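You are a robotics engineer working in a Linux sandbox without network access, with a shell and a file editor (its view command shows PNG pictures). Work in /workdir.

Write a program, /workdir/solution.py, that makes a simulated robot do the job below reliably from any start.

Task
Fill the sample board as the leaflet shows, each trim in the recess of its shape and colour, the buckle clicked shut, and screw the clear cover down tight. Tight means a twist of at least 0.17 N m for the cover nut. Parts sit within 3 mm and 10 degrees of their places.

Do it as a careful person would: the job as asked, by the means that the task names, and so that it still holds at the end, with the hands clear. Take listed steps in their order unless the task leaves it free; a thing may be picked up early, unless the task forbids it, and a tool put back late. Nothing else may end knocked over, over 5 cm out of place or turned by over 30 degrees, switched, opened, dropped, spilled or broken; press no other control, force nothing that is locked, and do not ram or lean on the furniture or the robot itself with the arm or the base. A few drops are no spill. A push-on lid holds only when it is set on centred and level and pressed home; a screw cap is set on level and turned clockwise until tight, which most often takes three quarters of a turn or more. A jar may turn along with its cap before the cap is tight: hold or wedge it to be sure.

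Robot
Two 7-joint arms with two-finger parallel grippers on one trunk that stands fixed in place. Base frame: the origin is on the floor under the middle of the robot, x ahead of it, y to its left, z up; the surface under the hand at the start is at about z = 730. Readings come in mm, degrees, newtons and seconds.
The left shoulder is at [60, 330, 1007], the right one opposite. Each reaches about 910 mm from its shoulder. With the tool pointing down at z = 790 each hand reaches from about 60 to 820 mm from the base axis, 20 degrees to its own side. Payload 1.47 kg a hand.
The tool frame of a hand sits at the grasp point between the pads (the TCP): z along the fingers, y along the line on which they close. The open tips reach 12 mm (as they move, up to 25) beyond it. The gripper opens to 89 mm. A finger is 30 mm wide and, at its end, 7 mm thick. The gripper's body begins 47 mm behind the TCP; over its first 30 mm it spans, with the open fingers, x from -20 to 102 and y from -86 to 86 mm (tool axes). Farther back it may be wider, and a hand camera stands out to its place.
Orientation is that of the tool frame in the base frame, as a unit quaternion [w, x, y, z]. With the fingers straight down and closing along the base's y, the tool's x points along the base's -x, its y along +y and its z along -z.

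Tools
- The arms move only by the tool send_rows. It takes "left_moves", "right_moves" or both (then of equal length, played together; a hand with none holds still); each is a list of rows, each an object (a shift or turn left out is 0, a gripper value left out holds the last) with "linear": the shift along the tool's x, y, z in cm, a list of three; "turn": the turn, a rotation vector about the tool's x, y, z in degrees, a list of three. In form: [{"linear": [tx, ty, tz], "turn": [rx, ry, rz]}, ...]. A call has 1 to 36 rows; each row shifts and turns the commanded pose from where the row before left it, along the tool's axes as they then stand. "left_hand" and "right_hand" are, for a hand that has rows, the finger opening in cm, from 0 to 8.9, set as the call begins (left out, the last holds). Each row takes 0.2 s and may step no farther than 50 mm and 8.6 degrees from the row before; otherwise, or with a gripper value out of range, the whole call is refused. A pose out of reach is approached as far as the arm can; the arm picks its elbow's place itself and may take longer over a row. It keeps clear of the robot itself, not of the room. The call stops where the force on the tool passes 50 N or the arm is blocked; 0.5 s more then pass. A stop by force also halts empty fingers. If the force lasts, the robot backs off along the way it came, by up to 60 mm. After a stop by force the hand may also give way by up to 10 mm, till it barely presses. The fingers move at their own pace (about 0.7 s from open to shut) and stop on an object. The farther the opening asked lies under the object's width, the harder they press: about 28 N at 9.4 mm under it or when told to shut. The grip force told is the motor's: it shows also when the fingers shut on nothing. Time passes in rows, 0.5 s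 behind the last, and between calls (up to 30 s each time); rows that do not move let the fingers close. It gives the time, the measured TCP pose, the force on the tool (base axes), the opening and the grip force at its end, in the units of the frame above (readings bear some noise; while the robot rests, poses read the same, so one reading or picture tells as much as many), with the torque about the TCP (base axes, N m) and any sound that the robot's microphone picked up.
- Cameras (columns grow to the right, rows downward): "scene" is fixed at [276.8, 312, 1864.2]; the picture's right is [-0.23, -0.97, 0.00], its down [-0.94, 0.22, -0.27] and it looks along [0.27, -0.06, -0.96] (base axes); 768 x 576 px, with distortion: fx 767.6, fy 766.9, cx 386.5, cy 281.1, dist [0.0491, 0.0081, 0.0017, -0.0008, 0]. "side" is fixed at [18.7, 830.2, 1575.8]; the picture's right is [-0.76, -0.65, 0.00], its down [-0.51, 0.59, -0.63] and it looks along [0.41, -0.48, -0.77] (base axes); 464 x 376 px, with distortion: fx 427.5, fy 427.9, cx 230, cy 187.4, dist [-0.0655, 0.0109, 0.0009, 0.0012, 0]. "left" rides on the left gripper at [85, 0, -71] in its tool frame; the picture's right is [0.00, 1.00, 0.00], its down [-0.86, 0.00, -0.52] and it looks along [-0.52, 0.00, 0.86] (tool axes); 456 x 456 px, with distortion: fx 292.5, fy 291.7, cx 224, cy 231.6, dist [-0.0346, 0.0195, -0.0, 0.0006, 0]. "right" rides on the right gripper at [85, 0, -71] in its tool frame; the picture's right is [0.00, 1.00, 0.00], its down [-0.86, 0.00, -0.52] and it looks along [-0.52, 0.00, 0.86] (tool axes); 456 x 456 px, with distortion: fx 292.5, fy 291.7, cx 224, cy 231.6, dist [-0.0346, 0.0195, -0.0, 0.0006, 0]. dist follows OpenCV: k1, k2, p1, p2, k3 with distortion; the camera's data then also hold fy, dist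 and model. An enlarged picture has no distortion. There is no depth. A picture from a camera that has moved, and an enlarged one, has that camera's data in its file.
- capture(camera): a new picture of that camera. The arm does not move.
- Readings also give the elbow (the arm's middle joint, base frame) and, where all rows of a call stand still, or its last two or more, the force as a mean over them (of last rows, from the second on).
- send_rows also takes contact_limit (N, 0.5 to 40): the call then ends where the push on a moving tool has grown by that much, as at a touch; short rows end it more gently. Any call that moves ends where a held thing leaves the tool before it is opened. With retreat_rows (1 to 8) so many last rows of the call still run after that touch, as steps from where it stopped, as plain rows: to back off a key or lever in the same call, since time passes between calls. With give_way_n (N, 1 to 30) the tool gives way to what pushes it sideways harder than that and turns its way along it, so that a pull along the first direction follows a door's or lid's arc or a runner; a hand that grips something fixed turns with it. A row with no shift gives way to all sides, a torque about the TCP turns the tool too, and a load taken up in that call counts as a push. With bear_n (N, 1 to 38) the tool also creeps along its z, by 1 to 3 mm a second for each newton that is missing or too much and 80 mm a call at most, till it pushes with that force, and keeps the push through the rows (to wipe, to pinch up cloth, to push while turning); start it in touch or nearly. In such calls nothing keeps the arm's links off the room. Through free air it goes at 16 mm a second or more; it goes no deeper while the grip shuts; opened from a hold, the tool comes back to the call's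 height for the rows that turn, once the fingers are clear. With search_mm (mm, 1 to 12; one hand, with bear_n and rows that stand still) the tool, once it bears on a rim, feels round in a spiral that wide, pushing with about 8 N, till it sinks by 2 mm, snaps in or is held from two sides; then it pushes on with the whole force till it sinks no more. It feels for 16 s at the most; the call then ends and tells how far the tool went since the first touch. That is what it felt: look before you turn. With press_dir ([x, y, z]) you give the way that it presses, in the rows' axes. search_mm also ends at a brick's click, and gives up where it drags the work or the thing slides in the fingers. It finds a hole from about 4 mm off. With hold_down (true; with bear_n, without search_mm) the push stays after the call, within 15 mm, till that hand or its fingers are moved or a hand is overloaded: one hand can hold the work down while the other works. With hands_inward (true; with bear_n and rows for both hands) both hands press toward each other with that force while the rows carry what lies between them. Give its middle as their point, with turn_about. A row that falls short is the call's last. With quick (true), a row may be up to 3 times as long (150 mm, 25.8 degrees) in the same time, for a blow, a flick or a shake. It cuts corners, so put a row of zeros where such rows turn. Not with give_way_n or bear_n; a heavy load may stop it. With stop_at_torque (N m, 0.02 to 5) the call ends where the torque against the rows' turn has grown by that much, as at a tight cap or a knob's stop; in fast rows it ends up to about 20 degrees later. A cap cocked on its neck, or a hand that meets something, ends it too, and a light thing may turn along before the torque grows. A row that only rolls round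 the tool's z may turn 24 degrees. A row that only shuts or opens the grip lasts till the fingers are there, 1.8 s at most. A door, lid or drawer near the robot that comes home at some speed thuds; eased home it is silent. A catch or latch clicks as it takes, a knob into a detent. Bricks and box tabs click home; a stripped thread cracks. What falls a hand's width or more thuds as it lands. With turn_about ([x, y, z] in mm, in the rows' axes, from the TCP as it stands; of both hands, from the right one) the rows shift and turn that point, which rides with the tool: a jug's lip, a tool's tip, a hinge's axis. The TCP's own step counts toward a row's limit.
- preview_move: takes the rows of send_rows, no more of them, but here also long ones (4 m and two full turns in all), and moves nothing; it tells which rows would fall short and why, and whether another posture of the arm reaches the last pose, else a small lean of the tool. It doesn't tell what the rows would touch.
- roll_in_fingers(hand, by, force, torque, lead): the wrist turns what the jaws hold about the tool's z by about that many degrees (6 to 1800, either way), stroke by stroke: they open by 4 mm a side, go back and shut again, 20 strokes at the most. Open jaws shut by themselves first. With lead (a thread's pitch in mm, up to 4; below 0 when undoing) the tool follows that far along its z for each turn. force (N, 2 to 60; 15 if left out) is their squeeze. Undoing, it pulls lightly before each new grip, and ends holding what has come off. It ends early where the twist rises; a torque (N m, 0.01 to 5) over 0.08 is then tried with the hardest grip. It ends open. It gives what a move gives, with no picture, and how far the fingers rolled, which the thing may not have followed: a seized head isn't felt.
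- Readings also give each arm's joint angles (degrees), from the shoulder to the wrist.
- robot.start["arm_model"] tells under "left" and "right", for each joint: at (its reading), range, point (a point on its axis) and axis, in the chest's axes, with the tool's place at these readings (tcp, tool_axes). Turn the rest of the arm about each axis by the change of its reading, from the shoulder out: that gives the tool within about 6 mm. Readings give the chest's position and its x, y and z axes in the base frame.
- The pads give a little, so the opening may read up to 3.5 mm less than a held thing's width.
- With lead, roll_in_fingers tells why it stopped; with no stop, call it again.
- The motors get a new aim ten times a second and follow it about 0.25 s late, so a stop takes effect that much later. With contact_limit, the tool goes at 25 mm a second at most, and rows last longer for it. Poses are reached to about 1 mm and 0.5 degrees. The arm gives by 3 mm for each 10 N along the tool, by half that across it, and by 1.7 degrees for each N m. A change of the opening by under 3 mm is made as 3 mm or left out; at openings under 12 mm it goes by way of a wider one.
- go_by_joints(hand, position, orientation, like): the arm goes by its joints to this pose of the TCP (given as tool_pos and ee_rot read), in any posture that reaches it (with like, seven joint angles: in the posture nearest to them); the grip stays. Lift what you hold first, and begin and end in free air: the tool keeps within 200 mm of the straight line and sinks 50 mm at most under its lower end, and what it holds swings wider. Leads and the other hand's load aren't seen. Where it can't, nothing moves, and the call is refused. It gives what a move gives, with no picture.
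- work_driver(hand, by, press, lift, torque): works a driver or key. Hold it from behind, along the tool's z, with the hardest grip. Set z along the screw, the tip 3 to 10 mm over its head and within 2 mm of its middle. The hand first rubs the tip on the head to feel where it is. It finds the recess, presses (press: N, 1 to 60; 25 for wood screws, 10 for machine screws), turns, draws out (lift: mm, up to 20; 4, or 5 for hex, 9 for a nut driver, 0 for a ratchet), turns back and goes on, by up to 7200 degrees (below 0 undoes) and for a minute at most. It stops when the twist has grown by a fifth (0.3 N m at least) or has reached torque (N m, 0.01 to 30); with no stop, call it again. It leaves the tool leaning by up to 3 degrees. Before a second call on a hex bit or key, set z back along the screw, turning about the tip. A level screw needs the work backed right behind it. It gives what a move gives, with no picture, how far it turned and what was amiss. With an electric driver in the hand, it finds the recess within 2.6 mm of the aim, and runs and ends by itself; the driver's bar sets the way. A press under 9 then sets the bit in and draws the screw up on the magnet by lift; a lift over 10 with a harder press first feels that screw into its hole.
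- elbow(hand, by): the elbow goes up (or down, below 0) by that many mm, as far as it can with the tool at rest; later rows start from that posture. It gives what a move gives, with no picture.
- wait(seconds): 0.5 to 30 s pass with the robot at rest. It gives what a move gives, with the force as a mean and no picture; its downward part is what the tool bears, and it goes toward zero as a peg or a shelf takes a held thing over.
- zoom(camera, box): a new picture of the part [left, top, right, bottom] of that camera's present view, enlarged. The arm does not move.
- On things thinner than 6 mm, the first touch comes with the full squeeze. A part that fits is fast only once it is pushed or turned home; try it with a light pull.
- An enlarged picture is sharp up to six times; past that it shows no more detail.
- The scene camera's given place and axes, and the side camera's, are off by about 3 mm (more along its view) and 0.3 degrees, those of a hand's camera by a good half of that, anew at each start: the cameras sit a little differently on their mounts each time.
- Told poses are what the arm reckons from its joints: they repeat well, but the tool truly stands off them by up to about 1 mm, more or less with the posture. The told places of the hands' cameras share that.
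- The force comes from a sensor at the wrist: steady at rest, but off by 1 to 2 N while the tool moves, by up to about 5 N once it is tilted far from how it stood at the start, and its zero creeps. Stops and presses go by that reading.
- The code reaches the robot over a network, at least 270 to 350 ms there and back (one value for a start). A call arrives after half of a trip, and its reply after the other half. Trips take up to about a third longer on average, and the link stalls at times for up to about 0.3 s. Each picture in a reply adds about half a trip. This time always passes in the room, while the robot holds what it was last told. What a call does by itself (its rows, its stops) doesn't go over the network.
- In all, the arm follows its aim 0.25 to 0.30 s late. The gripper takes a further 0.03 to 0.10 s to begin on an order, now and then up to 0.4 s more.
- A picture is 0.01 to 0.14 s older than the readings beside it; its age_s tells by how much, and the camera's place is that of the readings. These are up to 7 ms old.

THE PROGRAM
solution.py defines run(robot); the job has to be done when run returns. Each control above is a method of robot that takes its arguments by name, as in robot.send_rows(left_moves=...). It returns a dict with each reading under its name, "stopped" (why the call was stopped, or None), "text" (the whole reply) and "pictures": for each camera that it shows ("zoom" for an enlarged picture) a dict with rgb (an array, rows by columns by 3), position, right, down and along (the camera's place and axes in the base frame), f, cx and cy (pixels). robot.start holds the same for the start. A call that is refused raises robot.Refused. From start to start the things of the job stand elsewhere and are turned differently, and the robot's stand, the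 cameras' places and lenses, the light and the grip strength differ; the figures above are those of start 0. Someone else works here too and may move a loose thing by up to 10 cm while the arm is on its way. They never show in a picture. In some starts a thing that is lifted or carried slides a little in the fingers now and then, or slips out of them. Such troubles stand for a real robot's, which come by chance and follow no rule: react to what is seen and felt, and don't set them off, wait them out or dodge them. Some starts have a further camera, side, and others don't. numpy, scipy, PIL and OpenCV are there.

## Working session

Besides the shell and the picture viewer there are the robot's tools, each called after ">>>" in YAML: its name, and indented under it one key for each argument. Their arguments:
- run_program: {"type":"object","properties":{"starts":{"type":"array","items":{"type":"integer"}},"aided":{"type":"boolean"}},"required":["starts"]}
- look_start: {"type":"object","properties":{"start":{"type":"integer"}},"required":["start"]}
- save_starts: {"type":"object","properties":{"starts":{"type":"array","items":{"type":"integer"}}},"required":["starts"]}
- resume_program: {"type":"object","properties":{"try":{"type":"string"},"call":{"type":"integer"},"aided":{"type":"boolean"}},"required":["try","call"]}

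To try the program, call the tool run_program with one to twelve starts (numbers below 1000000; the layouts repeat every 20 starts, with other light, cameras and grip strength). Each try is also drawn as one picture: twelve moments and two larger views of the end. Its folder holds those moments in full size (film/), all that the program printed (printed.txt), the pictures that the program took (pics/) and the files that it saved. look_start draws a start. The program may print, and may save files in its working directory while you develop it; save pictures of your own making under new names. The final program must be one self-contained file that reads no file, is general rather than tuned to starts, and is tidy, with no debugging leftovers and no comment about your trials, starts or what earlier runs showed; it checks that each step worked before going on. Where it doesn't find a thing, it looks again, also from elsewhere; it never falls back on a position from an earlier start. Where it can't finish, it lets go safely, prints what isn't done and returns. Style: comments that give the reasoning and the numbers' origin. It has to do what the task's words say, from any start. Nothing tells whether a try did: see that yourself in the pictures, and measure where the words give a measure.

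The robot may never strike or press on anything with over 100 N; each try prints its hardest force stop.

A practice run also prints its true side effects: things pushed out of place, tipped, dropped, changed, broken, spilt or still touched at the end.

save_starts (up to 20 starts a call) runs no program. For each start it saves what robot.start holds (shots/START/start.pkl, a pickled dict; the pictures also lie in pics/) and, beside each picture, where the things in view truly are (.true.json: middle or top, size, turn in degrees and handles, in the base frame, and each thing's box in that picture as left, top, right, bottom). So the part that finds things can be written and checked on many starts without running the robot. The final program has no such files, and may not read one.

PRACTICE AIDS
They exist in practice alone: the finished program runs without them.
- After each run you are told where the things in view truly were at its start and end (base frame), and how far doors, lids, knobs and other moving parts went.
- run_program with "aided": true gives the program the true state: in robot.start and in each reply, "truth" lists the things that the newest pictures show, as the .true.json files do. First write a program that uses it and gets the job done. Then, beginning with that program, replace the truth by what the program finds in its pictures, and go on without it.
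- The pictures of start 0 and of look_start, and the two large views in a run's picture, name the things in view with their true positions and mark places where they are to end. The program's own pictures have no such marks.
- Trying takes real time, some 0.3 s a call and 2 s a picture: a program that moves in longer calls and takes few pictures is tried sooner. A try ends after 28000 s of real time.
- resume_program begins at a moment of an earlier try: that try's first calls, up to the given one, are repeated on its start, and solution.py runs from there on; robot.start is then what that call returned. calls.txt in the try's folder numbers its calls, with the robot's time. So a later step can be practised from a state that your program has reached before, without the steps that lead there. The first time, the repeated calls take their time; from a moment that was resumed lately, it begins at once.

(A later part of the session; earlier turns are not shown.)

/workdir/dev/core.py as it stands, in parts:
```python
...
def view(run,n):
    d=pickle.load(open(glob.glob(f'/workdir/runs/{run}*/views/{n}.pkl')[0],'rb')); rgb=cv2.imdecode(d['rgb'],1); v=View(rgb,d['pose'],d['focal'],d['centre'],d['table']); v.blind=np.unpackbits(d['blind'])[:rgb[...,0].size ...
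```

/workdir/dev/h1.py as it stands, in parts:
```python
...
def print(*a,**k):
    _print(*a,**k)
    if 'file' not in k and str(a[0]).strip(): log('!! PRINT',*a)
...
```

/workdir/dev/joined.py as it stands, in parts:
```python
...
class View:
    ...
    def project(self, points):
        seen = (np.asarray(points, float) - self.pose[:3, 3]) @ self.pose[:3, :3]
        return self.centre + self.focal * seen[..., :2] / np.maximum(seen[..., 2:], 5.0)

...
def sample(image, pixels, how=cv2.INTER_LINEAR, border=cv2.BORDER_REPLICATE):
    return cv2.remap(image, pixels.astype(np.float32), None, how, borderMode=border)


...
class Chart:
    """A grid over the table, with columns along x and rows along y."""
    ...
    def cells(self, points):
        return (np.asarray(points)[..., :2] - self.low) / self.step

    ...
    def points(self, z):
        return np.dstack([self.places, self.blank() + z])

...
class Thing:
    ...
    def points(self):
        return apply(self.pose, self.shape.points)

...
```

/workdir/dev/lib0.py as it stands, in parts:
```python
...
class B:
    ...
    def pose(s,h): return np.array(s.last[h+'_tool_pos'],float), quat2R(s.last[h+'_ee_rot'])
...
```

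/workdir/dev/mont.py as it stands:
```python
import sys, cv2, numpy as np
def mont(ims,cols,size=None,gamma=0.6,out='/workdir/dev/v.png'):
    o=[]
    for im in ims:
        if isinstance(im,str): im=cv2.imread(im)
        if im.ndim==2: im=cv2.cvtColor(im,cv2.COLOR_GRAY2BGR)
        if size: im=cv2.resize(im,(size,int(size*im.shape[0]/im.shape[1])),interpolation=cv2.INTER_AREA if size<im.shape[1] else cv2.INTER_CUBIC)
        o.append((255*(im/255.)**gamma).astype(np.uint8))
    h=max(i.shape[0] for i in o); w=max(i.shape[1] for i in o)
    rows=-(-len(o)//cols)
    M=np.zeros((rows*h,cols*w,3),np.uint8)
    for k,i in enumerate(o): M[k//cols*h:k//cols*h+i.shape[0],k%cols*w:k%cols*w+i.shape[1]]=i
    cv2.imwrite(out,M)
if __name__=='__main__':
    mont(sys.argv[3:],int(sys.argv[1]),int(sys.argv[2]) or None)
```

>>> run_program:
  starts: [115,100,45,1051,127,128,129,130,131,132,133,134]

```text
start 115: the program ran to its end; ended at 1483 s after 769 calls; force stops 0; side effects: none; picture: runs/044_start115/film.png
truly, at the start (base frame, mm): sample rope lock middle [322.0, 101.0, 736.0], turned -75.0 degrees; sample rope lock middle [443.0, -285.0, 736.0], turned 173.0 degrees; sample rope lock middle [804.0, -116.0, 736.0], turned 84.0 degrees; sample rope lock middle [367.0, 207.0, 736.0], turned 65.0 degrees; sample rope lock middle [336.0, -69.0, 736.0], turned 164.0 degrees; narrow ladder buckle middle [495.0, -100.0, 753.0], turned -90.0 degrees; medium ladder buckle middle [495.0, -160.0, 753.0], turned -90.0 degrees; wide ladder buckle middle [495.0, -25.0, 753.0], turned -90.0 degrees; narrow strap ring middle [560.0, -15.0, 752.0], turned -90.0 degrees; medium strap ring middle [560.0, -160.0, 752.0], turned -90.0 degrees; wide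 strap ring middle [560.0, -85.0, 752.0], turned -90.0 degrees; barrel toggle middle [665.0, -41.0, 743.0], turned -117.0 degrees; barrel toggle middle [461.0, -290.0, 754.0], turned -78.0 degrees; barrel toggle middle [355.0, 103.0, 743.0], turned 153.0 degrees; buckle socket middle [379.0, -188.0, 737.0], turned 18.0 degrees; board cover middle [455.0, 555.0, 743.0], turned -110.0 degrees
truly, at the end (base frame, mm): sample rope lock middle [588.0, 303.0, 748.0], turned -90.0 degrees; sample rope lock middle [589.0, 252.0, 748.0], turned -90.0 degrees; sample rope lock middle [588.0, 202.0, 748.0], turned -90.0 degrees; sample rope lock middle [587.0, 152.0, 748.0], turned -90.0 degrees; sample rope lock middle [588.0, 103.0, 748.0], turned -91.0 degrees; narrow ladder buckle middle [527.0, 320.0, 746.0], turned -90.0 degrees; medium ladder buckle middle [527.0, 282.0, 746.0], turned -90.0 degrees; wide ladder buckle middle [527.0, 235.0, 746.0], turned -90.0 degrees; narrow strap ring middle [526.0, 180.0, 745.0], turned -90.0 degrees; medium strap ring middle [527.0, 140.0, 745.0], turned -90.0 degrees; wide strap ring middle [526.0, 91.0, 745.0], turned -90.0 degrees; barrel toggle middle [457.0, 307.0, 755.0], turned -88.0 degrees; barrel toggle middle [457.0, 269.0, 755.0], turned -91.0 degrees; barrel toggle middle [457.0, 231.0, 755.0], turned 90.0 degrees; buckle socket middle [456.0, 160.0, 749.0], turned 0.0 degrees; board cover middle [515.0, 202.0, 783.0], turned -90.0 degrees

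start 100: the program ran to its end; ended at 1321 s after 663 calls; force stops 0; side effects: none; picture: runs/044_start100/film.png
truly, at the start (base frame, mm): sample rope lock middle [346.0, 138.0, 736.0], turned -75.0 degrees; sample rope lock middle [406.0, 9.0, 736.0], turned 149.0 degrees; sample rope lock middle [334.0, 34.0, 736.0], turned -130.0 degrees; sample rope lock middle [524.0, -184.0, 736.0], turned 56.0 degrees; sample rope lock middle [738.0, 49.0, 736.0], turned 119.0 degrees; narrow ladder buckle middle [508.0, -7.0, 753.0], turned -88.0 degrees; medium ladder buckle middle [510.0, -67.0, 753.0], turned -88.0 degrees; wide ladder buckle middle [506.0, 68.0, 753.0], turned -88.0 degrees; narrow strap ring middle [571.0, 80.0, 752.0], turned -88.0 degrees; medium strap ring middle [575.0, -65.0, 752.0], turned -88.0 degrees; wide strap ring middle [573.0, 10.0, 752.0], turned -88.0 degrees; barrel toggle middle [443.0, -93.0, 743.0], turned -92.0 degrees; barrel toggle middle [312.0, 226.0, 743.0], turned 136.0 degrees; barrel toggle middle [367.0, -145.0, 743.0], turned 98.0 degrees; buckle socket middle [396.0, -76.0, 737.0], turned 11.0 degrees; board cover middle [539.0, 604.0, 743.0], turned 3.0 degrees
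truly, at the end (base frame, mm): sample rope lock middle [587.0, 401.0, 748.0], turned -90.0 degrees; sample rope lock middle [587.0, 351.0, 748.0], turned -90.0 degrees; sample rope lock middle [588.0, 301.0, 748.0], turned -91.0 degrees; sample rope lock middle [587.0, 250.0, 748.0], turned -90.0 degrees; sample rope lock middle [587.0, 201.0, 748.0], turned -90.0 degrees; narrow ladder buckle middle [526.0, 419.0, 746.0], turned -90.0 degrees; medium ladder buckle middle [526.0, 382.0, 746.0], turned -90.0 degrees; wide ladder buckle middle [526.0, 335.0, 746.0], turned -90.0 degrees; narrow strap ring middle [525.0, 279.0, 745.0], turned -91.0 degrees; medium strap ring middle [525.0, 239.0, 745.0], turned -90.0 degrees; wide strap ring middle [525.0, 190.0, 745.0], turned -90.0 degrees; barrel toggle middle [456.0, 405.0, 755.0], turned 89.0 degrees; barrel toggle middle [456.0, 368.0, 755.0], turned 91.0 degrees; barrel toggle middle [456.0, 329.0, 755.0], turned 89.0 degrees; buckle socket middle [455.0, 259.0, 749.0], turned -1.0 degrees; board cover middle [514.0, 302.0, 783.0], turned 90.0 degrees

start 45: the program ran to its end; ended at 1454 s after 742 calls; force stops 0; side effects: none; picture: runs/044_start45/film.png
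truly, at the start (base frame, mm): sample rope lock middle [361.0, -44.0, 736.0], turned -135.0 degrees; sample rope lock middle [326.0, 63.0, 736.0], turned -172.0 degrees; sample rope lock middle [367.0, -134.0, 736.0], turned 176.0 degrees; sample rope lock middle [347.0, -328.0, 736.0], turned 75.0 degrees; sample rope lock middle [598.0, -341.0, 736.0], turned -168.0 degrees; narrow ladder buckle middle [476.0, -148.0, 753.0], turned -89.0 degrees; medium ladder buckle middle [477.0, -208.0, 753.0], turned -89.0 degrees; wide ladder buckle middle [476.0, -73.0, 753.0], turned -89.0 degrees; narrow strap ring middle [541.0, -62.0, 752.0], turned -89.0 degrees; medium strap ring middle [542.0, -207.0, 752.0], turned -89.0 degrees; wide strap ring middle [541.0, -132.0, 752.0], turned -89.0 degrees; barrel toggle middle [672.0, 177.0, 743.0], turned 80.0 degrees; barrel toggle middle [678.0, 98.0, 743.0], turned 117.0 degrees; barrel toggle middle [679.0, -237.0, 743.0], turned 79.0 degrees; buckle socket middle [334.0, -211.0, 737.0], turned 1.0 degrees; board cover middle [486.0, 461.0, 743.0], turned -15.0 degrees
truly, at the end (base frame, mm): sample rope lock middle [587.0, 249.0, 748.0], turned -90.0 degrees; sample rope lock middle [587.0, 200.0, 748.0], turned -90.0 degrees; sample rope lock middle [587.0, 150.0, 748.0], turned -90.0 degrees; sample rope lock middle [588.0, 100.0, 748.0], turned -90.0 degrees; sample rope lock middle [588.0, 49.0, 748.0], turned -90.0 degrees; narrow ladder buckle middle [526.0, 268.0, 746.0], turned -90.0 degrees; medium ladder buckle middle [526.0, 230.0, 746.0], turned -90.0 degrees; wide ladder buckle middle [526.0, 182.0, 746.0], turned -90.0 degrees; narrow strap ring middle [526.0, 127.0, 745.0], turned -90.0 degrees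; medium strap ring middle [526.0, 88.0, 745.0], turned -90.0 degrees; wide strap ring middle [525.0, 39.0, 745.0], turned -90.0 degrees; barrel toggle middle [456.0, 255.0, 755.0], turned -86.0 degrees; barrel toggle middle [456.0, 217.0, 755.0], turned 91.0 degrees; barrel toggle middle [456.0, 178.0, 755.0], turned 98.0 degrees; buckle socket middle [456.0, 108.0, 749.0], turned 0.0 degrees; board cover middle [514.0, 150.0, 783.0], turned -90.0 degrees

start 1051: the program ran to its end; ended at 1409 s after 713 calls; force stops 0; side effects: none; picture: runs/044_start1051/film.png
truly, at the start (base frame, mm): sample rope lock middle [228.0, -37.0, 736.0], turned -157.0 degrees; sample rope lock middle [334.0, -82.0, 736.0], turned 1.0 degrees; sample rope lock middle [268.0, 48.0, 736.0], turned 90.0 degrees; sample rope lock middle [313.0, -336.0, 736.0], turned -160.0 degrees; sample rope lock middle [329.0, -149.0, 736.0], turned 121.0 degrees; narrow ladder buckle middle [402.0, -150.0, 753.0], turned -91.0 degrees; medium ladder buckle middle [401.0, -210.0, 753.0], turned -91.0 degrees; wide ladder buckle middle [403.0, -75.0, 753.0], turned -91.0 degrees; narrow strap ring middle [468.0, -66.0, 752.0], turned -91.0 degrees; medium strap ring middle [466.0, -211.0, 752.0], turned -91.0 degrees; wide strap ring middle [467.0, -136.0, 752.0], turned -91.0 degrees; barrel toggle middle [613.0, -213.0, 743.0], turned 148.0 degrees; barrel toggle middle [286.0, -269.0, 743.0], turned -70.0 degrees; barrel toggle middle [590.0, -131.0, 743.0], turned 107.0 degrees; buckle socket middle [215.0, -113.0, 737.0], turned -2.0 degrees; board cover middle [453.0, 516.0, 743.0], turned 164.0 degrees
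truly, at the end (base frame, mm): sample rope lock middle [489.0, 252.0, 748.0], turned -90.0 degrees; sample rope lock middle [489.0, 202.0, 748.0], turned -91.0 degrees; sample rope lock middle [489.0, 152.0, 748.0], turned -90.0 degrees; sample rope lock middle [489.0, 102.0, 748.0], turned -91.0 degrees; sample rope lock middle [488.0, 52.0, 748.0], turned -91.0 degrees; narrow ladder buckle middle [428.0, 270.0, 746.0], turned -90.0 degrees; medium ladder buckle middle [428.0, 233.0, 746.0], turned -90.0 degrees; wide ladder buckle middle [428.0, 186.0, 746.0], turned -90.0 degrees; narrow strap ring middle [427.0, 130.0, 745.0], turned -92.0 degrees; medium strap ring middle [427.0, 90.0, 745.0], turned -90.0 degrees; wide strap ring middle [427.0, 42.0, 745.0], turned -91.0 degrees; barrel toggle middle [358.0, 257.0, 755.0], turned -90.0 degrees; barrel toggle middle [358.0, 219.0, 755.0], turned -91.0 degrees; barrel toggle middle [357.0, 181.0, 755.0], turned 91.0 degrees; buckle socket middle [356.0, 111.0, 749.0], turned 0.0 degrees; board cover middle [415.0, 153.0, 783.0], turned 89.0 degrees

start 127: the program ran to its end; ended at 1886 s after 1128 calls; force stops 0; side effects: sb toggle0 on the floor; picture: runs/044_start127/film.png
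truly, at the start (base frame, mm): sample rope lock middle [396.0, -33.0, 736.0], turned 30.0 degrees; sample rope lock middle [389.0, -217.0, 736.0], turned -79.0 degrees; sample rope lock middle [623.0, -250.0, 736.0], turned 176.0 degrees; sample rope lock middle [759.0, -58.0, 736.0], turned -76.0 degrees; sample rope lock middle [466.0, -126.0, 736.0], turned -34.0 degrees; narrow ladder buckle middle [545.0, -50.0, 753.0], turned -90.0 degrees; medium ladder buckle middle [545.0, -110.0, 753.0], turned -90.0 degrees; wide ladder buckle middle [545.0, 25.0, 753.0], turned -90.0 degrees; narrow strap ring middle [610.0, 35.0, 752.0], turned -90.0 degrees; medium strap ring middle [610.0, -110.0, 752.0], turned -90.0 degrees; wide strap ring middle [610.0, -35.0, 752.0], turned -90.0 degrees; barrel toggle middle [722.0, -14.0, 738.0], turned 111.0 degrees; barrel toggle middle [392.0, 153.0, 743.0], turned 178.0 degrees; barrel toggle middle [717.0, 279.0, 743.0], turned 10.0 degrees; buckle socket middle [384.0, -132.0, 737.0], turned -7.0 degrees; board cover middle [528.0, 563.0, 743.0], turned -4.0 degrees
truly, at the end (base frame, mm): sample rope lock middle [638.0, 350.0, 748.0], turned -90.0 degrees; sample rope lock middle [639.0, 301.0, 748.0], turned -90.0 degrees; sample rope lock middle [638.0, 251.0, 748.0], turned -89.0 degrees; sample rope lock middle [639.0, 200.0, 748.0], turned -90.0 degrees; sample rope lock middle [639.0, 150.0, 748.0], turned -90.0 degrees; narrow ladder buckle middle [576.0, 368.0, 746.0], turned -90.0 degrees; medium ladder buckle middle [577.0, 331.0, 746.0], turned -89.0 degrees; wide ladder buckle middle [578.0, 283.0, 746.0], turned -90.0 degrees; narrow strap ring middle [577.0, 228.0, 745.0], turned -90.0 degrees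; medium strap ring middle [577.0, 189.0, 745.0], turned -90.0 degrees; wide strap ring middle [577.0, 139.0, 745.0], turned -89.0 degrees; barrel toggle middle [809.0, -221.0, 8.0], turned -109.0 degrees; barrel toggle middle [507.0, 316.0, 755.0], turned 90.0 degrees; barrel toggle middle [507.0, 279.0, 755.0], turned -91.0 degrees; buckle socket middle [507.0, 209.0, 749.0], turned -1.0 degrees; board cover middle [528.0, 563.0, 743.0], turned -4.0 degrees

start 128: the program ran to its end; ended at 1326 s after 706 calls; force stops 0; side effects: none; picture: runs/044_start128/film.png
truly, at the start (base frame, mm): sample rope lock middle [415.0, -305.0, 736.0], turned 98.0 degrees; sample rope lock middle [237.0, -114.0, 736.0], turned -59.0 degrees; sample rope lock middle [314.0, -109.0, 736.0], turned 80.0 degrees; sample rope lock middle [594.0, -242.0, 736.0], turned -166.0 degrees; sample rope lock middle [318.0, -318.0, 736.0], turned -100.0 degrees; narrow ladder buckle middle [395.0, -150.0, 753.0], turned -90.0 degrees; medium ladder buckle middle [395.0, -210.0, 753.0], turned -90.0 degrees; wide ladder buckle middle [395.0, -75.0, 753.0], turned -90.0 degrees; narrow strap ring middle [460.0, -65.0, 752.0], turned -90.0 degrees; medium strap ring middle [460.0, -210.0, 752.0], turned -90.0 degrees; wide strap ring middle [460.0, -135.0, 752.0], turned -90.0 degrees; barrel toggle middle [604.0, -137.0, 743.0], turned -115.0 degrees; barrel toggle middle [569.0, -23.0, 743.0], turned 74.0 degrees; barrel toggle middle [283.0, -218.0, 743.0], turned 95.0 degrees; buckle socket middle [236.0, -203.0, 737.0], turned 1.0 degrees; board cover middle [392.0, 513.0, 743.0], turned -35.0 degrees
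truly, at the end (base frame, mm): sample rope lock middle [489.0, 250.0, 748.0], turned -90.0 degrees; sample rope lock middle [489.0, 200.0, 748.0], turned -91.0 degrees; sample rope lock middle [489.0, 150.0, 748.0], turned -90.0 degrees; sample rope lock middle [489.0, 101.0, 748.0], turned -90.0 degrees; sample rope lock middle [488.0, 51.0, 748.0], turned -90.0 degrees; narrow ladder buckle middle [427.0, 268.0, 746.0], turned -90.0 degrees; medium ladder buckle middle [428.0, 231.0, 746.0], turned -90.0 degrees; wide ladder buckle middle [427.0, 184.0, 746.0], turned -90.0 degrees; narrow strap ring middle [427.0, 128.0, 745.0], turned -90.0 degrees; medium strap ring middle [427.0, 88.0, 745.0], turned -91.0 degrees; wide strap ring middle [427.0, 39.0, 745.0], turned -90.0 degrees; barrel toggle middle [358.0, 255.0, 755.0], turned 87.0 degrees; barrel toggle middle [358.0, 217.0, 755.0], turned -92.0 degrees; barrel toggle middle [357.0, 178.0, 755.0], turned 89.0 degrees; buckle socket middle [357.0, 109.0, 749.0], turned 0.0 degrees; board cover middle [415.0, 151.0, 783.0], turned -90.0 degrees

start 129: the program ran to its end; ended at 1567 s after 789 calls; force stops 0; side effects: none; picture: runs/044_start129/film.png
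truly, at the start (base frame, mm): sample rope lock middle [238.0, 138.0, 736.0], turned -117.0 degrees; sample rope lock middle [325.0, 40.0, 736.0], turned 23.0 degrees; sample rope lock middle [228.0, 33.0, 736.0], turned -139.0 degrees; sample rope lock middle [238.0, -171.0, 736.0], turned -9.0 degrees; sample rope lock middle [418.0, -244.0, 736.0], turned -71.0 degrees; narrow ladder buckle middle [397.0, -44.0, 753.0], turned -91.0 degrees; medium ladder buckle middle [397.0, -104.0, 753.0], turned -91.0 degrees; wide ladder buckle middle [398.0, 31.0, 753.0], turned -91.0 degrees; narrow strap ring middle [463.0, 40.0, 752.0], turned -91.0 degrees; medium strap ring middle [462.0, -105.0, 752.0], turned -91.0 degrees; wide strap ring middle [463.0, -30.0, 752.0], turned -91.0 degrees; barrel toggle middle [296.0, -177.0, 743.0], turned -114.0 degrees; barrel toggle middle [519.0, -197.0, 743.0], turned -3.0 degrees; barrel toggle middle [521.0, 62.0, 755.0], turned 161.0 degrees; buckle socket middle [230.0, -65.0, 737.0], turned -20.0 degrees; board cover middle [377.0, 620.0, 743.0], turned 61.0 degrees
truly, at the end (base frame, mm): sample rope lock middle [488.0, 350.0, 748.0], turned -90.0 degrees; sample rope lock middle [487.0, 300.0, 748.0], turned -91.0 degrees; sample rope lock middle [487.0, 250.0, 748.0], turned -90.0 degrees; sample rope lock middle [487.0, 200.0, 748.0], turned -90.0 degrees; sample rope lock middle [488.0, 149.0, 748.0], turned -91.0 degrees; narrow ladder buckle middle [425.0, 368.0, 746.0], turned -90.0 degrees; medium ladder buckle middle [426.0, 330.0, 746.0], turned -90.0 degrees; wide ladder buckle middle [426.0, 283.0, 746.0], turned -90.0 degrees; narrow strap ring middle [426.0, 228.0, 745.0], turned -90.0 degrees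; medium strap ring middle [426.0, 187.0, 745.0], turned -90.0 degrees; wide strap ring middle [425.0, 139.0, 745.0], turned -90.0 degrees; barrel toggle middle [356.0, 353.0, 755.0], turned 87.0 degrees; barrel toggle middle [356.0, 316.0, 755.0], turned -90.0 degrees; barrel toggle middle [355.0, 278.0, 755.0], turned 91.0 degrees; buckle socket middle [356.0, 208.0, 749.0], turned 0.0 degrees; board cover middle [413.0, 250.0, 783.0], turned 90.0 degrees

start 130: the program ran to its end; ended at 1698 s after 859 calls; force stops 0; side effects: none; picture: runs/044_start130/film.png
truly, at the start (base frame, mm): sample rope lock middle [298.0, 98.0, 736.0], turned -44.0 degrees; sample rope lock middle [331.0, -97.0, 736.0], turned -115.0 degrees; sample rope lock middle [358.0, -363.0, 736.0], turned -9.0 degrees; sample rope lock middle [448.0, -324.0, 736.0], turned 16.0 degrees; sample rope lock middle [665.0, -94.0, 736.0], turned -70.0 degrees; narrow ladder buckle middle [445.0, -150.0, 753.0], turned -90.0 degrees; medium ladder buckle middle [445.0, -210.0, 753.0], turned -90.0 degrees; wide ladder buckle middle [445.0, -75.0, 753.0], turned -90.0 degrees; narrow strap ring middle [510.0, -65.0, 752.0], turned -90.0 degrees; medium strap ring middle [510.0, -210.0, 752.0], turned -90.0 degrees; wide strap ring middle [510.0, -135.0, 752.0], turned -90.0 degrees; barrel toggle middle [666.0, -185.0, 743.0], turned 121.0 degrees; barrel toggle middle [652.0, -250.0, 743.0], turned -88.0 degrees; barrel toggle middle [308.0, 45.0, 743.0], turned 113.0 degrees; buckle socket middle [264.0, -200.0, 737.0], turned -3.0 degrees; board cover middle [436.0, 491.0, 742.0], turned -23.0 degrees
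truly, at the end (base frame, mm): sample rope lock middle [539.0, 251.0, 748.0], turned -90.0 degrees; sample rope lock middle [539.0, 202.0, 748.0], turned -90.0 degrees; sample rope lock middle [539.0, 152.0, 748.0], turned -90.0 degrees; sample rope lock middle [539.0, 100.0, 748.0], turned -91.0 degrees; sample rope lock middle [539.0, 52.0, 748.0], turned -90.0 degrees; narrow ladder buckle middle [478.0, 270.0, 746.0], turned -90.0 degrees; medium ladder buckle middle [478.0, 231.0, 746.0], turned -90.0 degrees; wide ladder buckle middle [478.0, 185.0, 746.0], turned -90.0 degrees; narrow strap ring middle [478.0, 130.0, 745.0], turned -90.0 degrees; medium strap ring middle [477.0, 89.0, 745.0], turned -90.0 degrees; wide strap ring middle [477.0, 40.0, 745.0], turned -89.0 degrees; barrel toggle middle [408.0, 256.0, 755.0], turned -94.0 degrees; barrel toggle middle [407.0, 218.0, 755.0], turned 88.0 degrees; barrel toggle middle [408.0, 179.0, 755.0], turned 89.0 degrees; buckle socket middle [408.0, 110.0, 749.0], turned 0.0 degrees; board cover middle [465.0, 151.0, 783.0], turned -91.0 degrees

start 131: the program ran to its end; ended at 1310 s after 697 calls; force stops 0; side effects: none; picture: runs/044_start131/film.png
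truly, at the start (base frame, mm): sample rope lock middle [228.0, -37.0, 736.0], turned -157.0 degrees; sample rope lock middle [334.0, -82.0, 736.0], turned 1.0 degrees; sample rope lock middle [268.0, 48.0, 736.0], turned 90.0 degrees; sample rope lock middle [313.0, -336.0, 736.0], turned -160.0 degrees; sample rope lock middle [329.0, -149.0, 736.0], turned 121.0 degrees; narrow ladder buckle middle [402.0, -150.0, 753.0], turned -91.0 degrees; medium ladder buckle middle [401.0, -210.0, 753.0], turned -91.0 degrees; wide ladder buckle middle [403.0, -75.0, 753.0], turned -91.0 degrees; narrow strap ring middle [468.0, -66.0, 752.0], turned -91.0 degrees; medium strap ring middle [466.0, -211.0, 752.0], turned -91.0 degrees; wide strap ring middle [467.0, -136.0, 752.0], turned -91.0 degrees; barrel toggle middle [613.0, -213.0, 743.0], turned 149.0 degrees; barrel toggle middle [286.0, -269.0, 743.0], turned -70.0 degrees; barrel toggle middle [590.0, -131.0, 743.0], turned 107.0 degrees; buckle socket middle [215.0, -113.0, 737.0], turned -2.0 degrees; board cover middle [453.0, 517.0, 743.0], turned 164.0 degrees
truly, at the end (base frame, mm): sample rope lock middle [489.0, 253.0, 748.0], turned -90.0 degrees; sample rope lock middle [489.0, 203.0, 748.0], turned -90.0 degrees; sample rope lock middle [489.0, 153.0, 748.0], turned -90.0 degrees; sample rope lock middle [488.0, 103.0, 748.0], turned -90.0 degrees; sample rope lock middle [488.0, 53.0, 748.0], turned -90.0 degrees; narrow ladder buckle middle [428.0, 271.0, 746.0], turned -89.0 degrees; medium ladder buckle middle [428.0, 233.0, 746.0], turned -90.0 degrees; wide ladder buckle middle [427.0, 186.0, 746.0], turned -90.0 degrees; narrow strap ring middle [427.0, 131.0, 745.0], turned -90.0 degrees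; medium strap ring middle [427.0, 90.0, 745.0], turned -90.0 degrees; wide strap ring middle [427.0, 41.0, 745.0], turned -90.0 degrees; barrel toggle middle [357.0, 256.0, 755.0], turned -93.0 degrees; barrel toggle middle [357.0, 219.0, 755.0], turned -88.0 degrees; barrel toggle middle [357.0, 180.0, 755.0], turned 93.0 degrees; buckle socket middle [357.0, 111.0, 749.0], turned 0.0 degrees; board cover middle [416.0, 153.0, 783.0], turned 90.0 degrees

start 132: the program ran to its end; ended at 1454 s after 748 calls; force stops 0; side effects: none; picture: runs/044_start132/film.png
truly, at the start (base frame, mm): sample rope lock middle [409.0, -145.0, 736.0], turned -170.0 degrees; sample rope lock middle [367.0, -294.0, 736.0], turned 115.0 degrees; sample rope lock middle [350.0, -81.0, 736.0], turned -81.0 degrees; sample rope lock middle [408.0, -83.0, 736.0], turned 91.0 degrees; sample rope lock middle [512.0, -283.0, 736.0], turned 47.0 degrees; narrow ladder buckle middle [485.0, -91.0, 753.0], turned -94.0 degrees; medium ladder buckle middle [480.0, -151.0, 753.0], turned -94.0 degrees; wide ladder buckle middle [491.0, -16.0, 753.0], turned -94.0 degrees; narrow strap ring middle [556.0, -11.0, 752.0], turned -94.0 degrees; medium strap ring middle [545.0, -156.0, 752.0], turned -94.0 degrees; wide strap ring middle [551.0, -81.0, 752.0], turned -94.0 degrees; barrel toggle middle [718.0, -35.0, 743.0], turned 77.0 degrees; barrel toggle middle [700.0, -164.0, 743.0], turned 94.0 degrees; barrel toggle middle [344.0, -245.0, 743.0], turned -32.0 degrees; buckle socket middle [330.0, -180.0, 737.0], turned -14.0 degrees; board cover middle [485.0, 497.0, 743.0], turned 6.0 degrees
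truly, at the end (base frame, mm): sample rope lock middle [587.0, 298.0, 748.0], turned -90.0 degrees; sample rope lock middle [586.0, 249.0, 748.0], turned -90.0 degrees; sample rope lock middle [586.0, 199.0, 748.0], turned -90.0 degrees; sample rope lock middle [585.0, 149.0, 748.0], turned -90.0 degrees; sample rope lock middle [586.0, 99.0, 748.0], turned -90.0 degrees; narrow ladder buckle middle [525.0, 317.0, 746.0], turned -90.0 degrees; medium ladder buckle middle [525.0, 278.0, 746.0], turned -89.0 degrees; wide ladder buckle middle [524.0, 232.0, 746.0], turned -90.0 degrees; narrow strap ring middle [524.0, 177.0, 745.0], turned -91.0 degrees; medium strap ring middle [525.0, 137.0, 745.0], turned -90.0 degrees; wide strap ring middle [524.0, 88.0, 745.0], turned -90.0 degrees; barrel toggle middle [454.0, 302.0, 755.0], turned -91.0 degrees; barrel toggle middle [454.0, 264.0, 755.0], turned -88.0 degrees; barrel toggle middle [454.0, 226.0, 755.0], turned 90.0 degrees; buckle socket middle [454.0, 157.0, 749.0], turned 0.0 degrees; board cover middle [513.0, 198.0, 783.0], turned 90.0 degrees

start 133: the program ran to its end; ended at 1571 s after 794 calls; force stops 0; side effects: none; picture: runs/044_start133/film.png
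truly, at the start (base frame, mm): sample rope lock middle [326.0, -139.0, 736.0], turned -145.0 degrees; sample rope lock middle [257.0, 43.0, 736.0], turned -75.0 degrees; sample rope lock middle [387.0, 105.0, 736.0], turned -100.0 degrees; sample rope lock middle [362.0, -63.0, 736.0], turned 44.0 degrees; sample rope lock middle [673.0, -75.0, 736.0], turned 6.0 degrees; narrow ladder buckle middle [463.0, -6.0, 753.0], turned -85.0 degrees; medium ladder buckle middle [467.0, -66.0, 753.0], turned -85.0 degrees; wide ladder buckle middle [456.0, 68.0, 753.0], turned -85.0 degrees; narrow strap ring middle [520.0, 83.0, 752.0], turned -85.0 degrees; medium strap ring middle [532.0, -61.0, 752.0], turned -85.0 degrees; wide strap ring middle [526.0, 14.0, 752.0], turned -85.0 degrees; barrel toggle middle [351.0, -61.0, 754.0], turned -57.0 degrees; barrel toggle middle [356.0, 51.0, 743.0], turned -172.0 degrees; barrel toggle middle [713.0, -76.0, 743.0], turned -63.0 degrees; buckle socket middle [365.0, 19.0, 737.0], turned -11.0 degrees; board cover middle [406.0, 594.0, 743.0], turned 6.0 degrees
truly, at the end (base frame, mm): sample rope lock middle [539.0, 400.0, 748.0], turned -90.0 degrees; sample rope lock middle [539.0, 350.0, 748.0], turned -91.0 degrees; sample rope lock middle [539.0, 301.0, 748.0], turned -90.0 degrees; sample rope lock middle [539.0, 251.0, 748.0], turned -90.0 degrees; sample rope lock middle [540.0, 200.0, 748.0], turned -90.0 degrees; narrow ladder buckle middle [479.0, 419.0, 746.0], turned -90.0 degrees; medium ladder buckle middle [478.0, 380.0, 746.0], turned -90.0 degrees; wide ladder buckle middle [478.0, 333.0, 746.0], turned -90.0 degrees; narrow strap ring middle [478.0, 278.0, 745.0], turned -85.0 degrees; medium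 strap ring middle [478.0, 237.0, 745.0], turned -90.0 degrees; wide strap ring middle [478.0, 189.0, 745.0], turned -90.0 degrees; barrel toggle middle [408.0, 404.0, 755.0], turned -89.0 degrees; barrel toggle middle [408.0, 366.0, 755.0], turned -93.0 degrees; barrel toggle middle [408.0, 328.0, 755.0], turned 87.0 degrees; buckle socket middle [408.0, 258.0, 749.0], turned 0.0 degrees; board cover middle [467.0, 300.0, 783.0], turned 90.0 degrees

start 134: the program ran to its end; ended at 1598 s after 808 calls; force stops 0; side effects: none; picture: runs/044_start134/film.png
truly, at the start (base frame, mm): sample rope lock middle [312.0, -343.0, 736.0], turned 113.0 degrees; sample rope lock middle [262.0, 50.0, 736.0], turned 153.0 degrees; sample rope lock middle [378.0, -56.0, 736.0], turned -42.0 degrees; sample rope lock middle [284.0, -136.0, 736.0], turned -24.0 degrees; sample rope lock middle [472.0, -311.0, 736.0], turned -36.0 degrees; narrow ladder buckle middle [457.0, -147.0, 753.0], turned -92.0 degrees; medium ladder buckle middle [455.0, -207.0, 753.0], turned -92.0 degrees; wide ladder buckle middle [460.0, -72.0, 753.0], turned -92.0 degrees; narrow strap ring middle [525.0, -64.0, 752.0], turned -92.0 degrees; medium strap ring middle [520.0, -209.0, 752.0], turned -92.0 degrees; wide strap ring middle [523.0, -134.0, 752.0], turned -92.0 degrees; barrel toggle middle [647.0, -232.0, 743.0], turned 105.0 degrees; barrel toggle middle [316.0, 126.0, 743.0], turned -24.0 degrees; barrel toggle middle [400.0, -269.0, 737.0], turned 115.0 degrees; buckle socket middle [311.0, -201.0, 737.0], turned 2.0 degrees; board cover middle [458.0, 458.0, 743.0], turned -14.0 degrees
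truly, at the end (base frame, mm): sample rope lock middle [537.0, 249.0, 748.0], turned -90.0 degrees; sample rope lock middle [537.0, 199.0, 748.0], turned -90.0 degrees; sample rope lock middle [538.0, 149.0, 748.0], turned -90.0 degrees; sample rope lock middle [537.0, 99.0, 748.0], turned -91.0 degrees; sample rope lock middle [537.0, 49.0, 748.0], turned -90.0 degrees; narrow ladder buckle middle [476.0, 267.0, 746.0], turned -90.0 degrees; medium ladder buckle middle [476.0, 229.0, 746.0], turned -90.0 degrees; wide ladder buckle middle [475.0, 182.0, 746.0], turned -90.0 degrees; narrow strap ring middle [476.0, 127.0, 745.0], turned -90.0 degrees; medium strap ring middle [475.0, 87.0, 745.0], turned -91.0 degrees; wide strap ring middle [475.0, 39.0, 745.0], turned -90.0 degrees; barrel toggle middle [406.0, 253.0, 755.0], turned -88.0 degrees; barrel toggle middle [406.0, 216.0, 755.0], turned -90.0 degrees; barrel toggle middle [406.0, 178.0, 755.0], turned 89.0 degrees; buckle socket middle [406.0, 108.0, 749.0], turned -1.0 degrees; board cover middle [464.0, 150.0, 783.0], turned -90.0 degrees
```

```bash
cd /workdir; for s in 115 100 45 1051 127 128 129 130 131 132 133 134; do echo "== $s"; grep -v '^ *$' runs/044_start$s/printed.txt | grep -v "is filled" | uniq -c | cut -c1-160 | head -30; done; grep -n "orange" runs/044_start127/log.txt | grep -v survey | head -3 | cut -c1-100; cat dev/l2.sh
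```

```text
== 115
      1 Setback with the buckle plug: the buckle plug is not where it was.
      1 Setback with the cover: the cover is not where it was.
== 100
== 45
      1 Setback with the blue rope lock: the blue rope lock is not where it was.
== 1051
== 127
      1 Setback with the orange toggle: the orange toggle has slipped.
      4 Setback with the orange toggle: the orange toggle is not where it was.
      1 Setback with the orange toggle: the orange toggle is nowhere to be seen.
      4 Setback with the orange toggle: the orange toggle is not where it was.
      1 Setback with the orange toggle: the orange toggle is nowhere to be seen.
      1 Setback with the orange toggle: the orange toggle is not where it was.
      1 Not done: orange toggle, cover, far cover nut, near cover nut.
== 128
      1 Setback with the white rope lock: the white rope lock has slipped.
== 129
      1 Setback with the blue rope lock: the blue rope lock is not where it was.
      1 Setback with the green rope lock: the green rope lock has slipped.
      1 Setback with the far cover nut: the far cover nut has slipped.
== 130
      1 Setback with the 25 mm ladder buckle: the 25 mm ladder buckle has slipped.
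      1 Setback with the far cover nut: the far cover nut has slipped.
== 131
== 132
== 133
      1 Setback with the 20 mm ladder buckle: the 20 mm ladder buckle has slipped.
      1 Setback with the purple toggle: the purple toggle has slipped.
== 134
      1 Setback with the yellow rope lock: the yellow rope lock has slipped.
      1 Setback with the white rope lock: the white rope lock has slipped.
      1 Setback with the buckle socket: the buckle socket has slipped.
      1 Setback with the pink toggle: the pink toggle has slipped.
131: 388   783  locate orange toggle [710.08 -18.88   8.22] yaw 21.2 tilt 90.0 moved [-0.6  -0.44  0
132: 392   790  take orange toggle left rough polar [-28. 746.  32.  49.  11. -10.] gap 25 15.0 14.8
134: 394   797 !! SETBACK in pass_over the orange toggle has slipped sup [] view 121
#!/bin/bash
# usage: l2.sh run_start from to [width]
sed 's/  */ /g; s/\[ /[/g; s/ \]/]/g; s/np.float64//g; s/array//g' /workdir/runs/$1/log.txt | awk -v a=$2 -v b=$3 '$1>=a && $1<=b' | grep -v -E "set out|track|elbow|PRINT" | sed 's/survey.*missing/survey/' | cut -c1-${4:-170}
```

```bash
cd /workdir && grep -A22 "SEATED buckle socket" runs/044_start127/log.txt | head -32 | cut -c1-200; echo; grep -A12 -m1 "locate pink" runs/044_start45/log.txt | cut -c1-180; grep "check" runs/044_start45/log.txt | grep -v recheck | tail -4
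```

```text
 344   696 SEATED buckle socket [ 0.15  0.38 -0.37] yaw -0.5 tilt 1.8  sup [0.67, 0.67] view 104
 349   706  locate pink toggle [717.17 279.07   0.56] yaw 11.0 tilt 0.0 moved [-0.49 -0.49  0.56]  sup [0.1, 0.16, 0.17, 0.81] view 106
 353   713  take pink toggle left square polar [ -5. 652.  35.  16.   0.  -0.] gap 25 15.0 14.8 28.0 N held [-7.09 -0.   33.54] F [ 0.1 -0.7 -0.2] sup [0.9] view 107
 357   725   track [-0.26  0.19 -0.04] -0.07 sup [0.76] view 108
 358   725   hold [ 0.12  0.01 -0.01] [-0.02  0.12 -0.  ]  sup [0.96] view 109
 360   730   lower [ 0.    0.3  -0.07] -0.1 F [-0.1 -0.7 -0.1]
 365   737   track [-0.23  0.04  0.16] 0.37 sup [0.48] view 111
 365   737 SEATED pink toggle [-0.1  -0.18 -1.09] yaw 177.6 tilt 0.7  sup [0.71, 0.71] view 111
 369   745  locate purple toggle [391.61 153.42   0.34] yaw -3.0 tilt 0.0 moved [-0.65 -0.46  0.34]  sup [0.09, 0.18, 0.19, 0.81] view 113
 373   752  take purple toggle left square polar [-28. 376.  34. 145.   0.   0.] gap 27 15.0 14.8 27.6 N held [-0.27 -0.   33.7 ] F [-0.2 -0.7  0.1] sup [0.91] view 114
 376   760   track [ 0.07 -1.    0.13] -0.43 sup [0.57] view 115
 377   760   hold [0.36 0.02 0.01] [ 0.02 -0.14 -0.  ]  sup [0.99] view 116
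 379   766   lower [-0.14  0.57 -0.65] -0.3 F [-0.3 -0.8  0. ]
 384   773   track [ 0.87  0.32 -0.49] 0.24 sup [0.58] view 118
 384   773 SEATED purple toggle [-0.37  0.18 -1.05] yaw 178.8 tilt 1.0  sup [0.85, 0.85] view 118
 388   783  locate orange toggle [710.08 -18.88   8.22] yaw 21.2 tilt 90.0 moved [-0.6  -0.44  0.72]  sup [0.17, 0.13, 0.2, 0.81] view 120
 392   790  take orange toggle left rough polar [-28. 746.  32.  49.  11. -10.] gap 25 15.0 14.8 28.5 N held [18.53 -0.   19.89] F [-0.2 -0.6 -0.1] sup [0.95] view 121
 394   797 !! stopped send_rows stopped in row 25 (left hand): the held thing left the tool; the commanded pose is now the measured one
 394   797 !! SETBACK in pass_over the orange toggle has slipped sup [] view 121
 394   797 !! goal [444.96 -55.27  46.52] yaw 90.0 tilt 164.9 at [ 507.5 -121.8   58. ] yaw 71.2 tilt 167.6 [ 54.4  50.1  -8.7  72.5  -4.2  64.6 -58.4]
 394   797 !! PRINT Setback with the orange toggle: the orange toggle has slipped.
 394   797 emptied [('orange toggle', 0.0)]
 395   805 !! heard: thud, thud, thud, thud
--
1126  1876 SEATED buckle socket [ 0.12 -0.1  -0.7 ] yaw -0.5 tilt 1.6  sup [0.68, 0.68] view 259
1126  1876 DONE shut_buckle buckle plug
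1128  1886 !! PRINT Not done: orange toggle, cover, far cover nut, near cover nut.
1128  1886 real 1606 {'zoom': 398, 'go_by_joints': 79, 'send_rows': 801, 'elbow': 1} cpu 234

 334   664  locate pink toggle [ 678.61 -235.8    -0.41] yaw 78.0 tilt 0.0 moved [-1.89  0.11 -0.41]  sup [0.09, 0.16, 0.18, 0.83] view 103
 338   675  take pink toggle right square polar [  9. 626.  34.  99.   0.   0.] gap 27 15.0 14.9 25.7 N held [ 0.22  0.   33.55] F [-0.1 -0.1  0.2] sup [0.96] view 104
 343   690   lower [-0.52  0.52 -0.15] -0.3 F [0.  0.  0.7]
 345   692  aside [ 370. -230.    0.] yaw 122.9 tilt 0.0
 350   709 set out left [-55. 540. 320. 180.  -0.   0.] [53. 12.  2. 88. -0. 80. -0.]
 354   718  locate pink toggle [ 370.44 -230.3     0.25] yaw -59.0 tilt 0.0 moved [0.57 0.45 0.25]  sup [0.09, 0.15, 0.17, 0.83] view 106
 358   726  take pink toggle left square polar [-61. 641.  34. 137.   0.   0.] gap 27 14.9 14.9 26.6 N held [-0.04  0.   34.49] F [0.7 0.4 0.2] sup [0.92] view 107
 362   739   track [-0.16 -1.23  0.43] 0.12 sup [0.65] view 108
 363   739   hold [0.08 0.08 0.01] [-0.14 -0.11 -0.  ]  sup [0.94] view 109
 365   744   lower [-0.06  0.31  1.14] -0.3 F [0.4 0.3 0. ]
 370   751   track [ 0.32  0.67 -0.42] 0.0 sup [0.55] view 111
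 370   751 SEATED pink toggle [-0.18 -0.31 -0.78] yaw 6.0 tilt 0.7  sup [0.69, 0.69] view 111
 375   760  locate purple toggle [677.92  97.39   0.18] yaw -69.0 tilt 0.0 moved [-0.91 -0.86  0.18]  sup [0.18, 0.18, 0.76, 0.77] view 113
 504  1035   check [-0.64  0.63 -0.52] yaw -0.0 tilt 3.6 0.73 True
 504  1035   check [-0.51 -0.62 -0.88] yaw 0.1 tilt 3.9 0.75 True
 504  1035   check [ 0.5   0.28 -0.66] yaw 0.0 tilt 3.3 0.75 True
 504  1035 DONE check_trims
```

```bash
cd /workdir && cat dev/sl.py; python3 dev/sl.py 025 028 031 032 033 038 044 | grep -E "toggle|nut" | cut -c1-200; python3 dev/sl.py 025 028 031 032 033 038 044 | wc -l; sed -n 392,397p runs/044_start127/calls.txt | cut -c1-300
```

```text
import glob,re,sys,numpy as np
num=lambda s:np.array([float(x) for x in re.search(r'\[([^\]]*)\]',s).group(1).split()])
for f in sorted(sum((glob.glob(f'runs/{p}*/log.txt') for p in sys.argv[1:]),[])):
    L=open(f).read().splitlines(); took=None; loc=None
    for i,l in enumerate(L):
        if ' locate ' in l and 'SETBACK' not in l: loc=num(l)
        if re.search(r' take .* (left|right) ',l): took=l
        if 'emptied' in l and re.search(r', (0\.\d|1\.\d)\)',l) and not any('DROP' in x for x in L[i-6:i]):
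            name=re.search(r"\('([^']*)'",l).group(1); g=[x for x in L[i-4:i] if '!! goal' in x]; at=num(g[0].split(' at ')[1]) if g else None
            row=[re.search(r'row (\d+)',x).group(1) for x in L[i-6:i] if 'left the tool' in x]
            nx=next((x for x in L[i:] if f'locate {name}' in x and 'SETB' not in x),None)
            print(f[5:16],name[:14].ljust(14),'row',*row,'dt',int(l.split()[1])-int(took.split()[1]),'gone',None if at is None else round(np.linalg.norm((at-loc)[:2])),'at',None if at is None else at.round(),'->',nx and ((num(nx)-(0 if at is None else at*(1,1,0))).round().tolist(),re.search(r'tilt (\S+)',nx).group(1)))
028_start60 far cover nut  row 3 dt 3 gone 18 at [388. 271.  86.] -> ([-5.0, 5.0, 1.0], '0.0')
028_start61 orange toggle  row 16 dt 6 gone 337 at [374. 177.  83.] -> ([-11.0, 19.0, 22.0], '90.0')
028_start61 orange toggle  row 6 dt 4 gone 158 at [333. 146.  87.] -> ([-112.0, 63.0, 8.0], '90.0')
028_start64 purple toggle  row 10 dt 4 gone 84 at [442. 149.  62.] -> ([-25.0, -20.0, 8.0], '90.0')
028_start64 purple toggle  row 14 dt 5 gone 117 at [464. 210.  70.] -> None
028_start66 pink toggle    row 16 dt 6 gone 97 at [466. -35.  61.] -> ([-4.0, -35.0, 7.0], '90.0')
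028_start66 pink toggle    row 29 dt 8 gone 181 at [335.  59.  45.] -> ([5.0, -6.0, -0.0], '0.0')
031_start64 far cover nut  row 8 dt 4 gone 37 at [418. 201.  86.] -> ([-21.0, 6.0, 0.0], '2.4')
031_start74 near cover nut row 8 dt 4 gone 67 at [399. -56.  78.] -> ([-36.0, -36.0, 12.0], '180.0')
031_start79 orange toggle  row 20 dt 6 gone 178 at [369. 203.  72.] -> ([-59.0, 30.0, 8.0], '90.0')
031_start79 near cover nut row 8 dt 4 gone 52 at [324.  60.  84.] -> ([-41.0, -29.0, 12.0], '180.0')
032_start80 orange toggle  row 18 dt 14 gone 512 at [484. 363.  85.] -> ([-1.0, -31.0, 23.0], '90.0')
032_start85 orange toggle  row 7 dt 4 gone 46 at [630. 195.  70.] -> ([18.0, -6.0, -0.0], '0.0')
032_start85 near cover nut row 6 dt 4 gone 33 at [356. 155.  66.] -> ([-12.0, -20.0, 0.0], '2.2')
032_start87 far cover nut  row 10 dt 5 gone 79 at [423. 141.  85.] -> ([20.0, -25.0, 13.0], '180.0')
032_start91 near cover nut row 10 dt 5 gone 74 at [313. -51.  85.] -> ([35.0, -19.0, 13.0], '180.0')
033_start10 near cover nut row 7 dt 4 gone 49 at [272.  64.  69.] -> ([-23.0, 22.0, 13.0], '180.0')
033_start92 purple toggle  row 18 dt 5 gone 174 at [473. -74.  64.] -> ([-143.0, -14.0, 7.0], '90.0')
033_start94 pink toggle    row 24 dt 8 gone 105 at [ 328. -201.   46.] -> ([27.0, -0.0, 9.0], '90.0')
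033_start94 near cover nut row 5 dt 3 gone 3 at [332.  14.  86.] -> ([-2.0, 29.0, 13.0], '180.0')
033_start97 purple toggle  row 21 dt 6 gone 199 at [517.  38.  60.] -> ([-8.0, -27.0, 8.0], '90.0')
033_start98 purple toggle  row dt 8 gone None at None -> ([246.0, 89.0, -0.0], '0.0')
038_start12 pink toggle    row 12 dt 14 gone 378 at [508. 298.  64.] -> ([-2.0, 1.0, 23.0], '90.0')
044_start12 orange toggle  row 25 dt 7 gone 227 at [ 508. -122.   58.] -> None
044_start12 far cover nut  row 30 dt 9 gone 186 at [418.  25.  56.] -> ([-10.0, -10.0, 17.0], '46.9')
044_start13 far cover nut  row 14 dt 5 gone 45 at [628. 113.  87.] -> ([4.0, 7.0, 1.0], '2.5')
044_start13 purple toggle  row 17 dt 14 gone 319 at [409. 366.  65.] -> ([-2.0, 3.0, 22.0], '90.0')
044_start13 pink toggle    row 18 dt 6 gone 83 at [ 343. -218.   41.] -> ([41.0, 8.0, 8.0], '90.0')
73
392 789.5 s send_rows
393 791.0 s send_rows
394 796.8 s send_rows
395 805.1 s send_rows
396 807.2 s send_rows
397 809.3 s go_by_joints
```

```bash
cd /workdir && python3 - <<'E'
import sys; sys.path.insert(0,'dev')
from core import *
ims=[]
for n in (9,122):
    v=view('044_start127',n); print(n,v.rgb.shape,v.pose[:3,3])
    ch=Chart(np.array([620,0]),(380,450)); im=sample(v.rgb,v.project(ch.points(10)))[:,:,::-1].copy()
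    for p in ((710,-19),(507,-122),(445,-55),(809,-221)): cv2.circle(im,tuple(ch.cells(p).astype(int)),12,(0,0,255),1)
    ims.append(im[::-1])
cv2.imwrite('dev/v.png',np.hstack(ims))
E
```

```text
9 (456, 456, 3) [ 445.43 -206.12  144.75]
122 (1728, 2304, 3) [ 163.45  213.6  1123.1 ]
```

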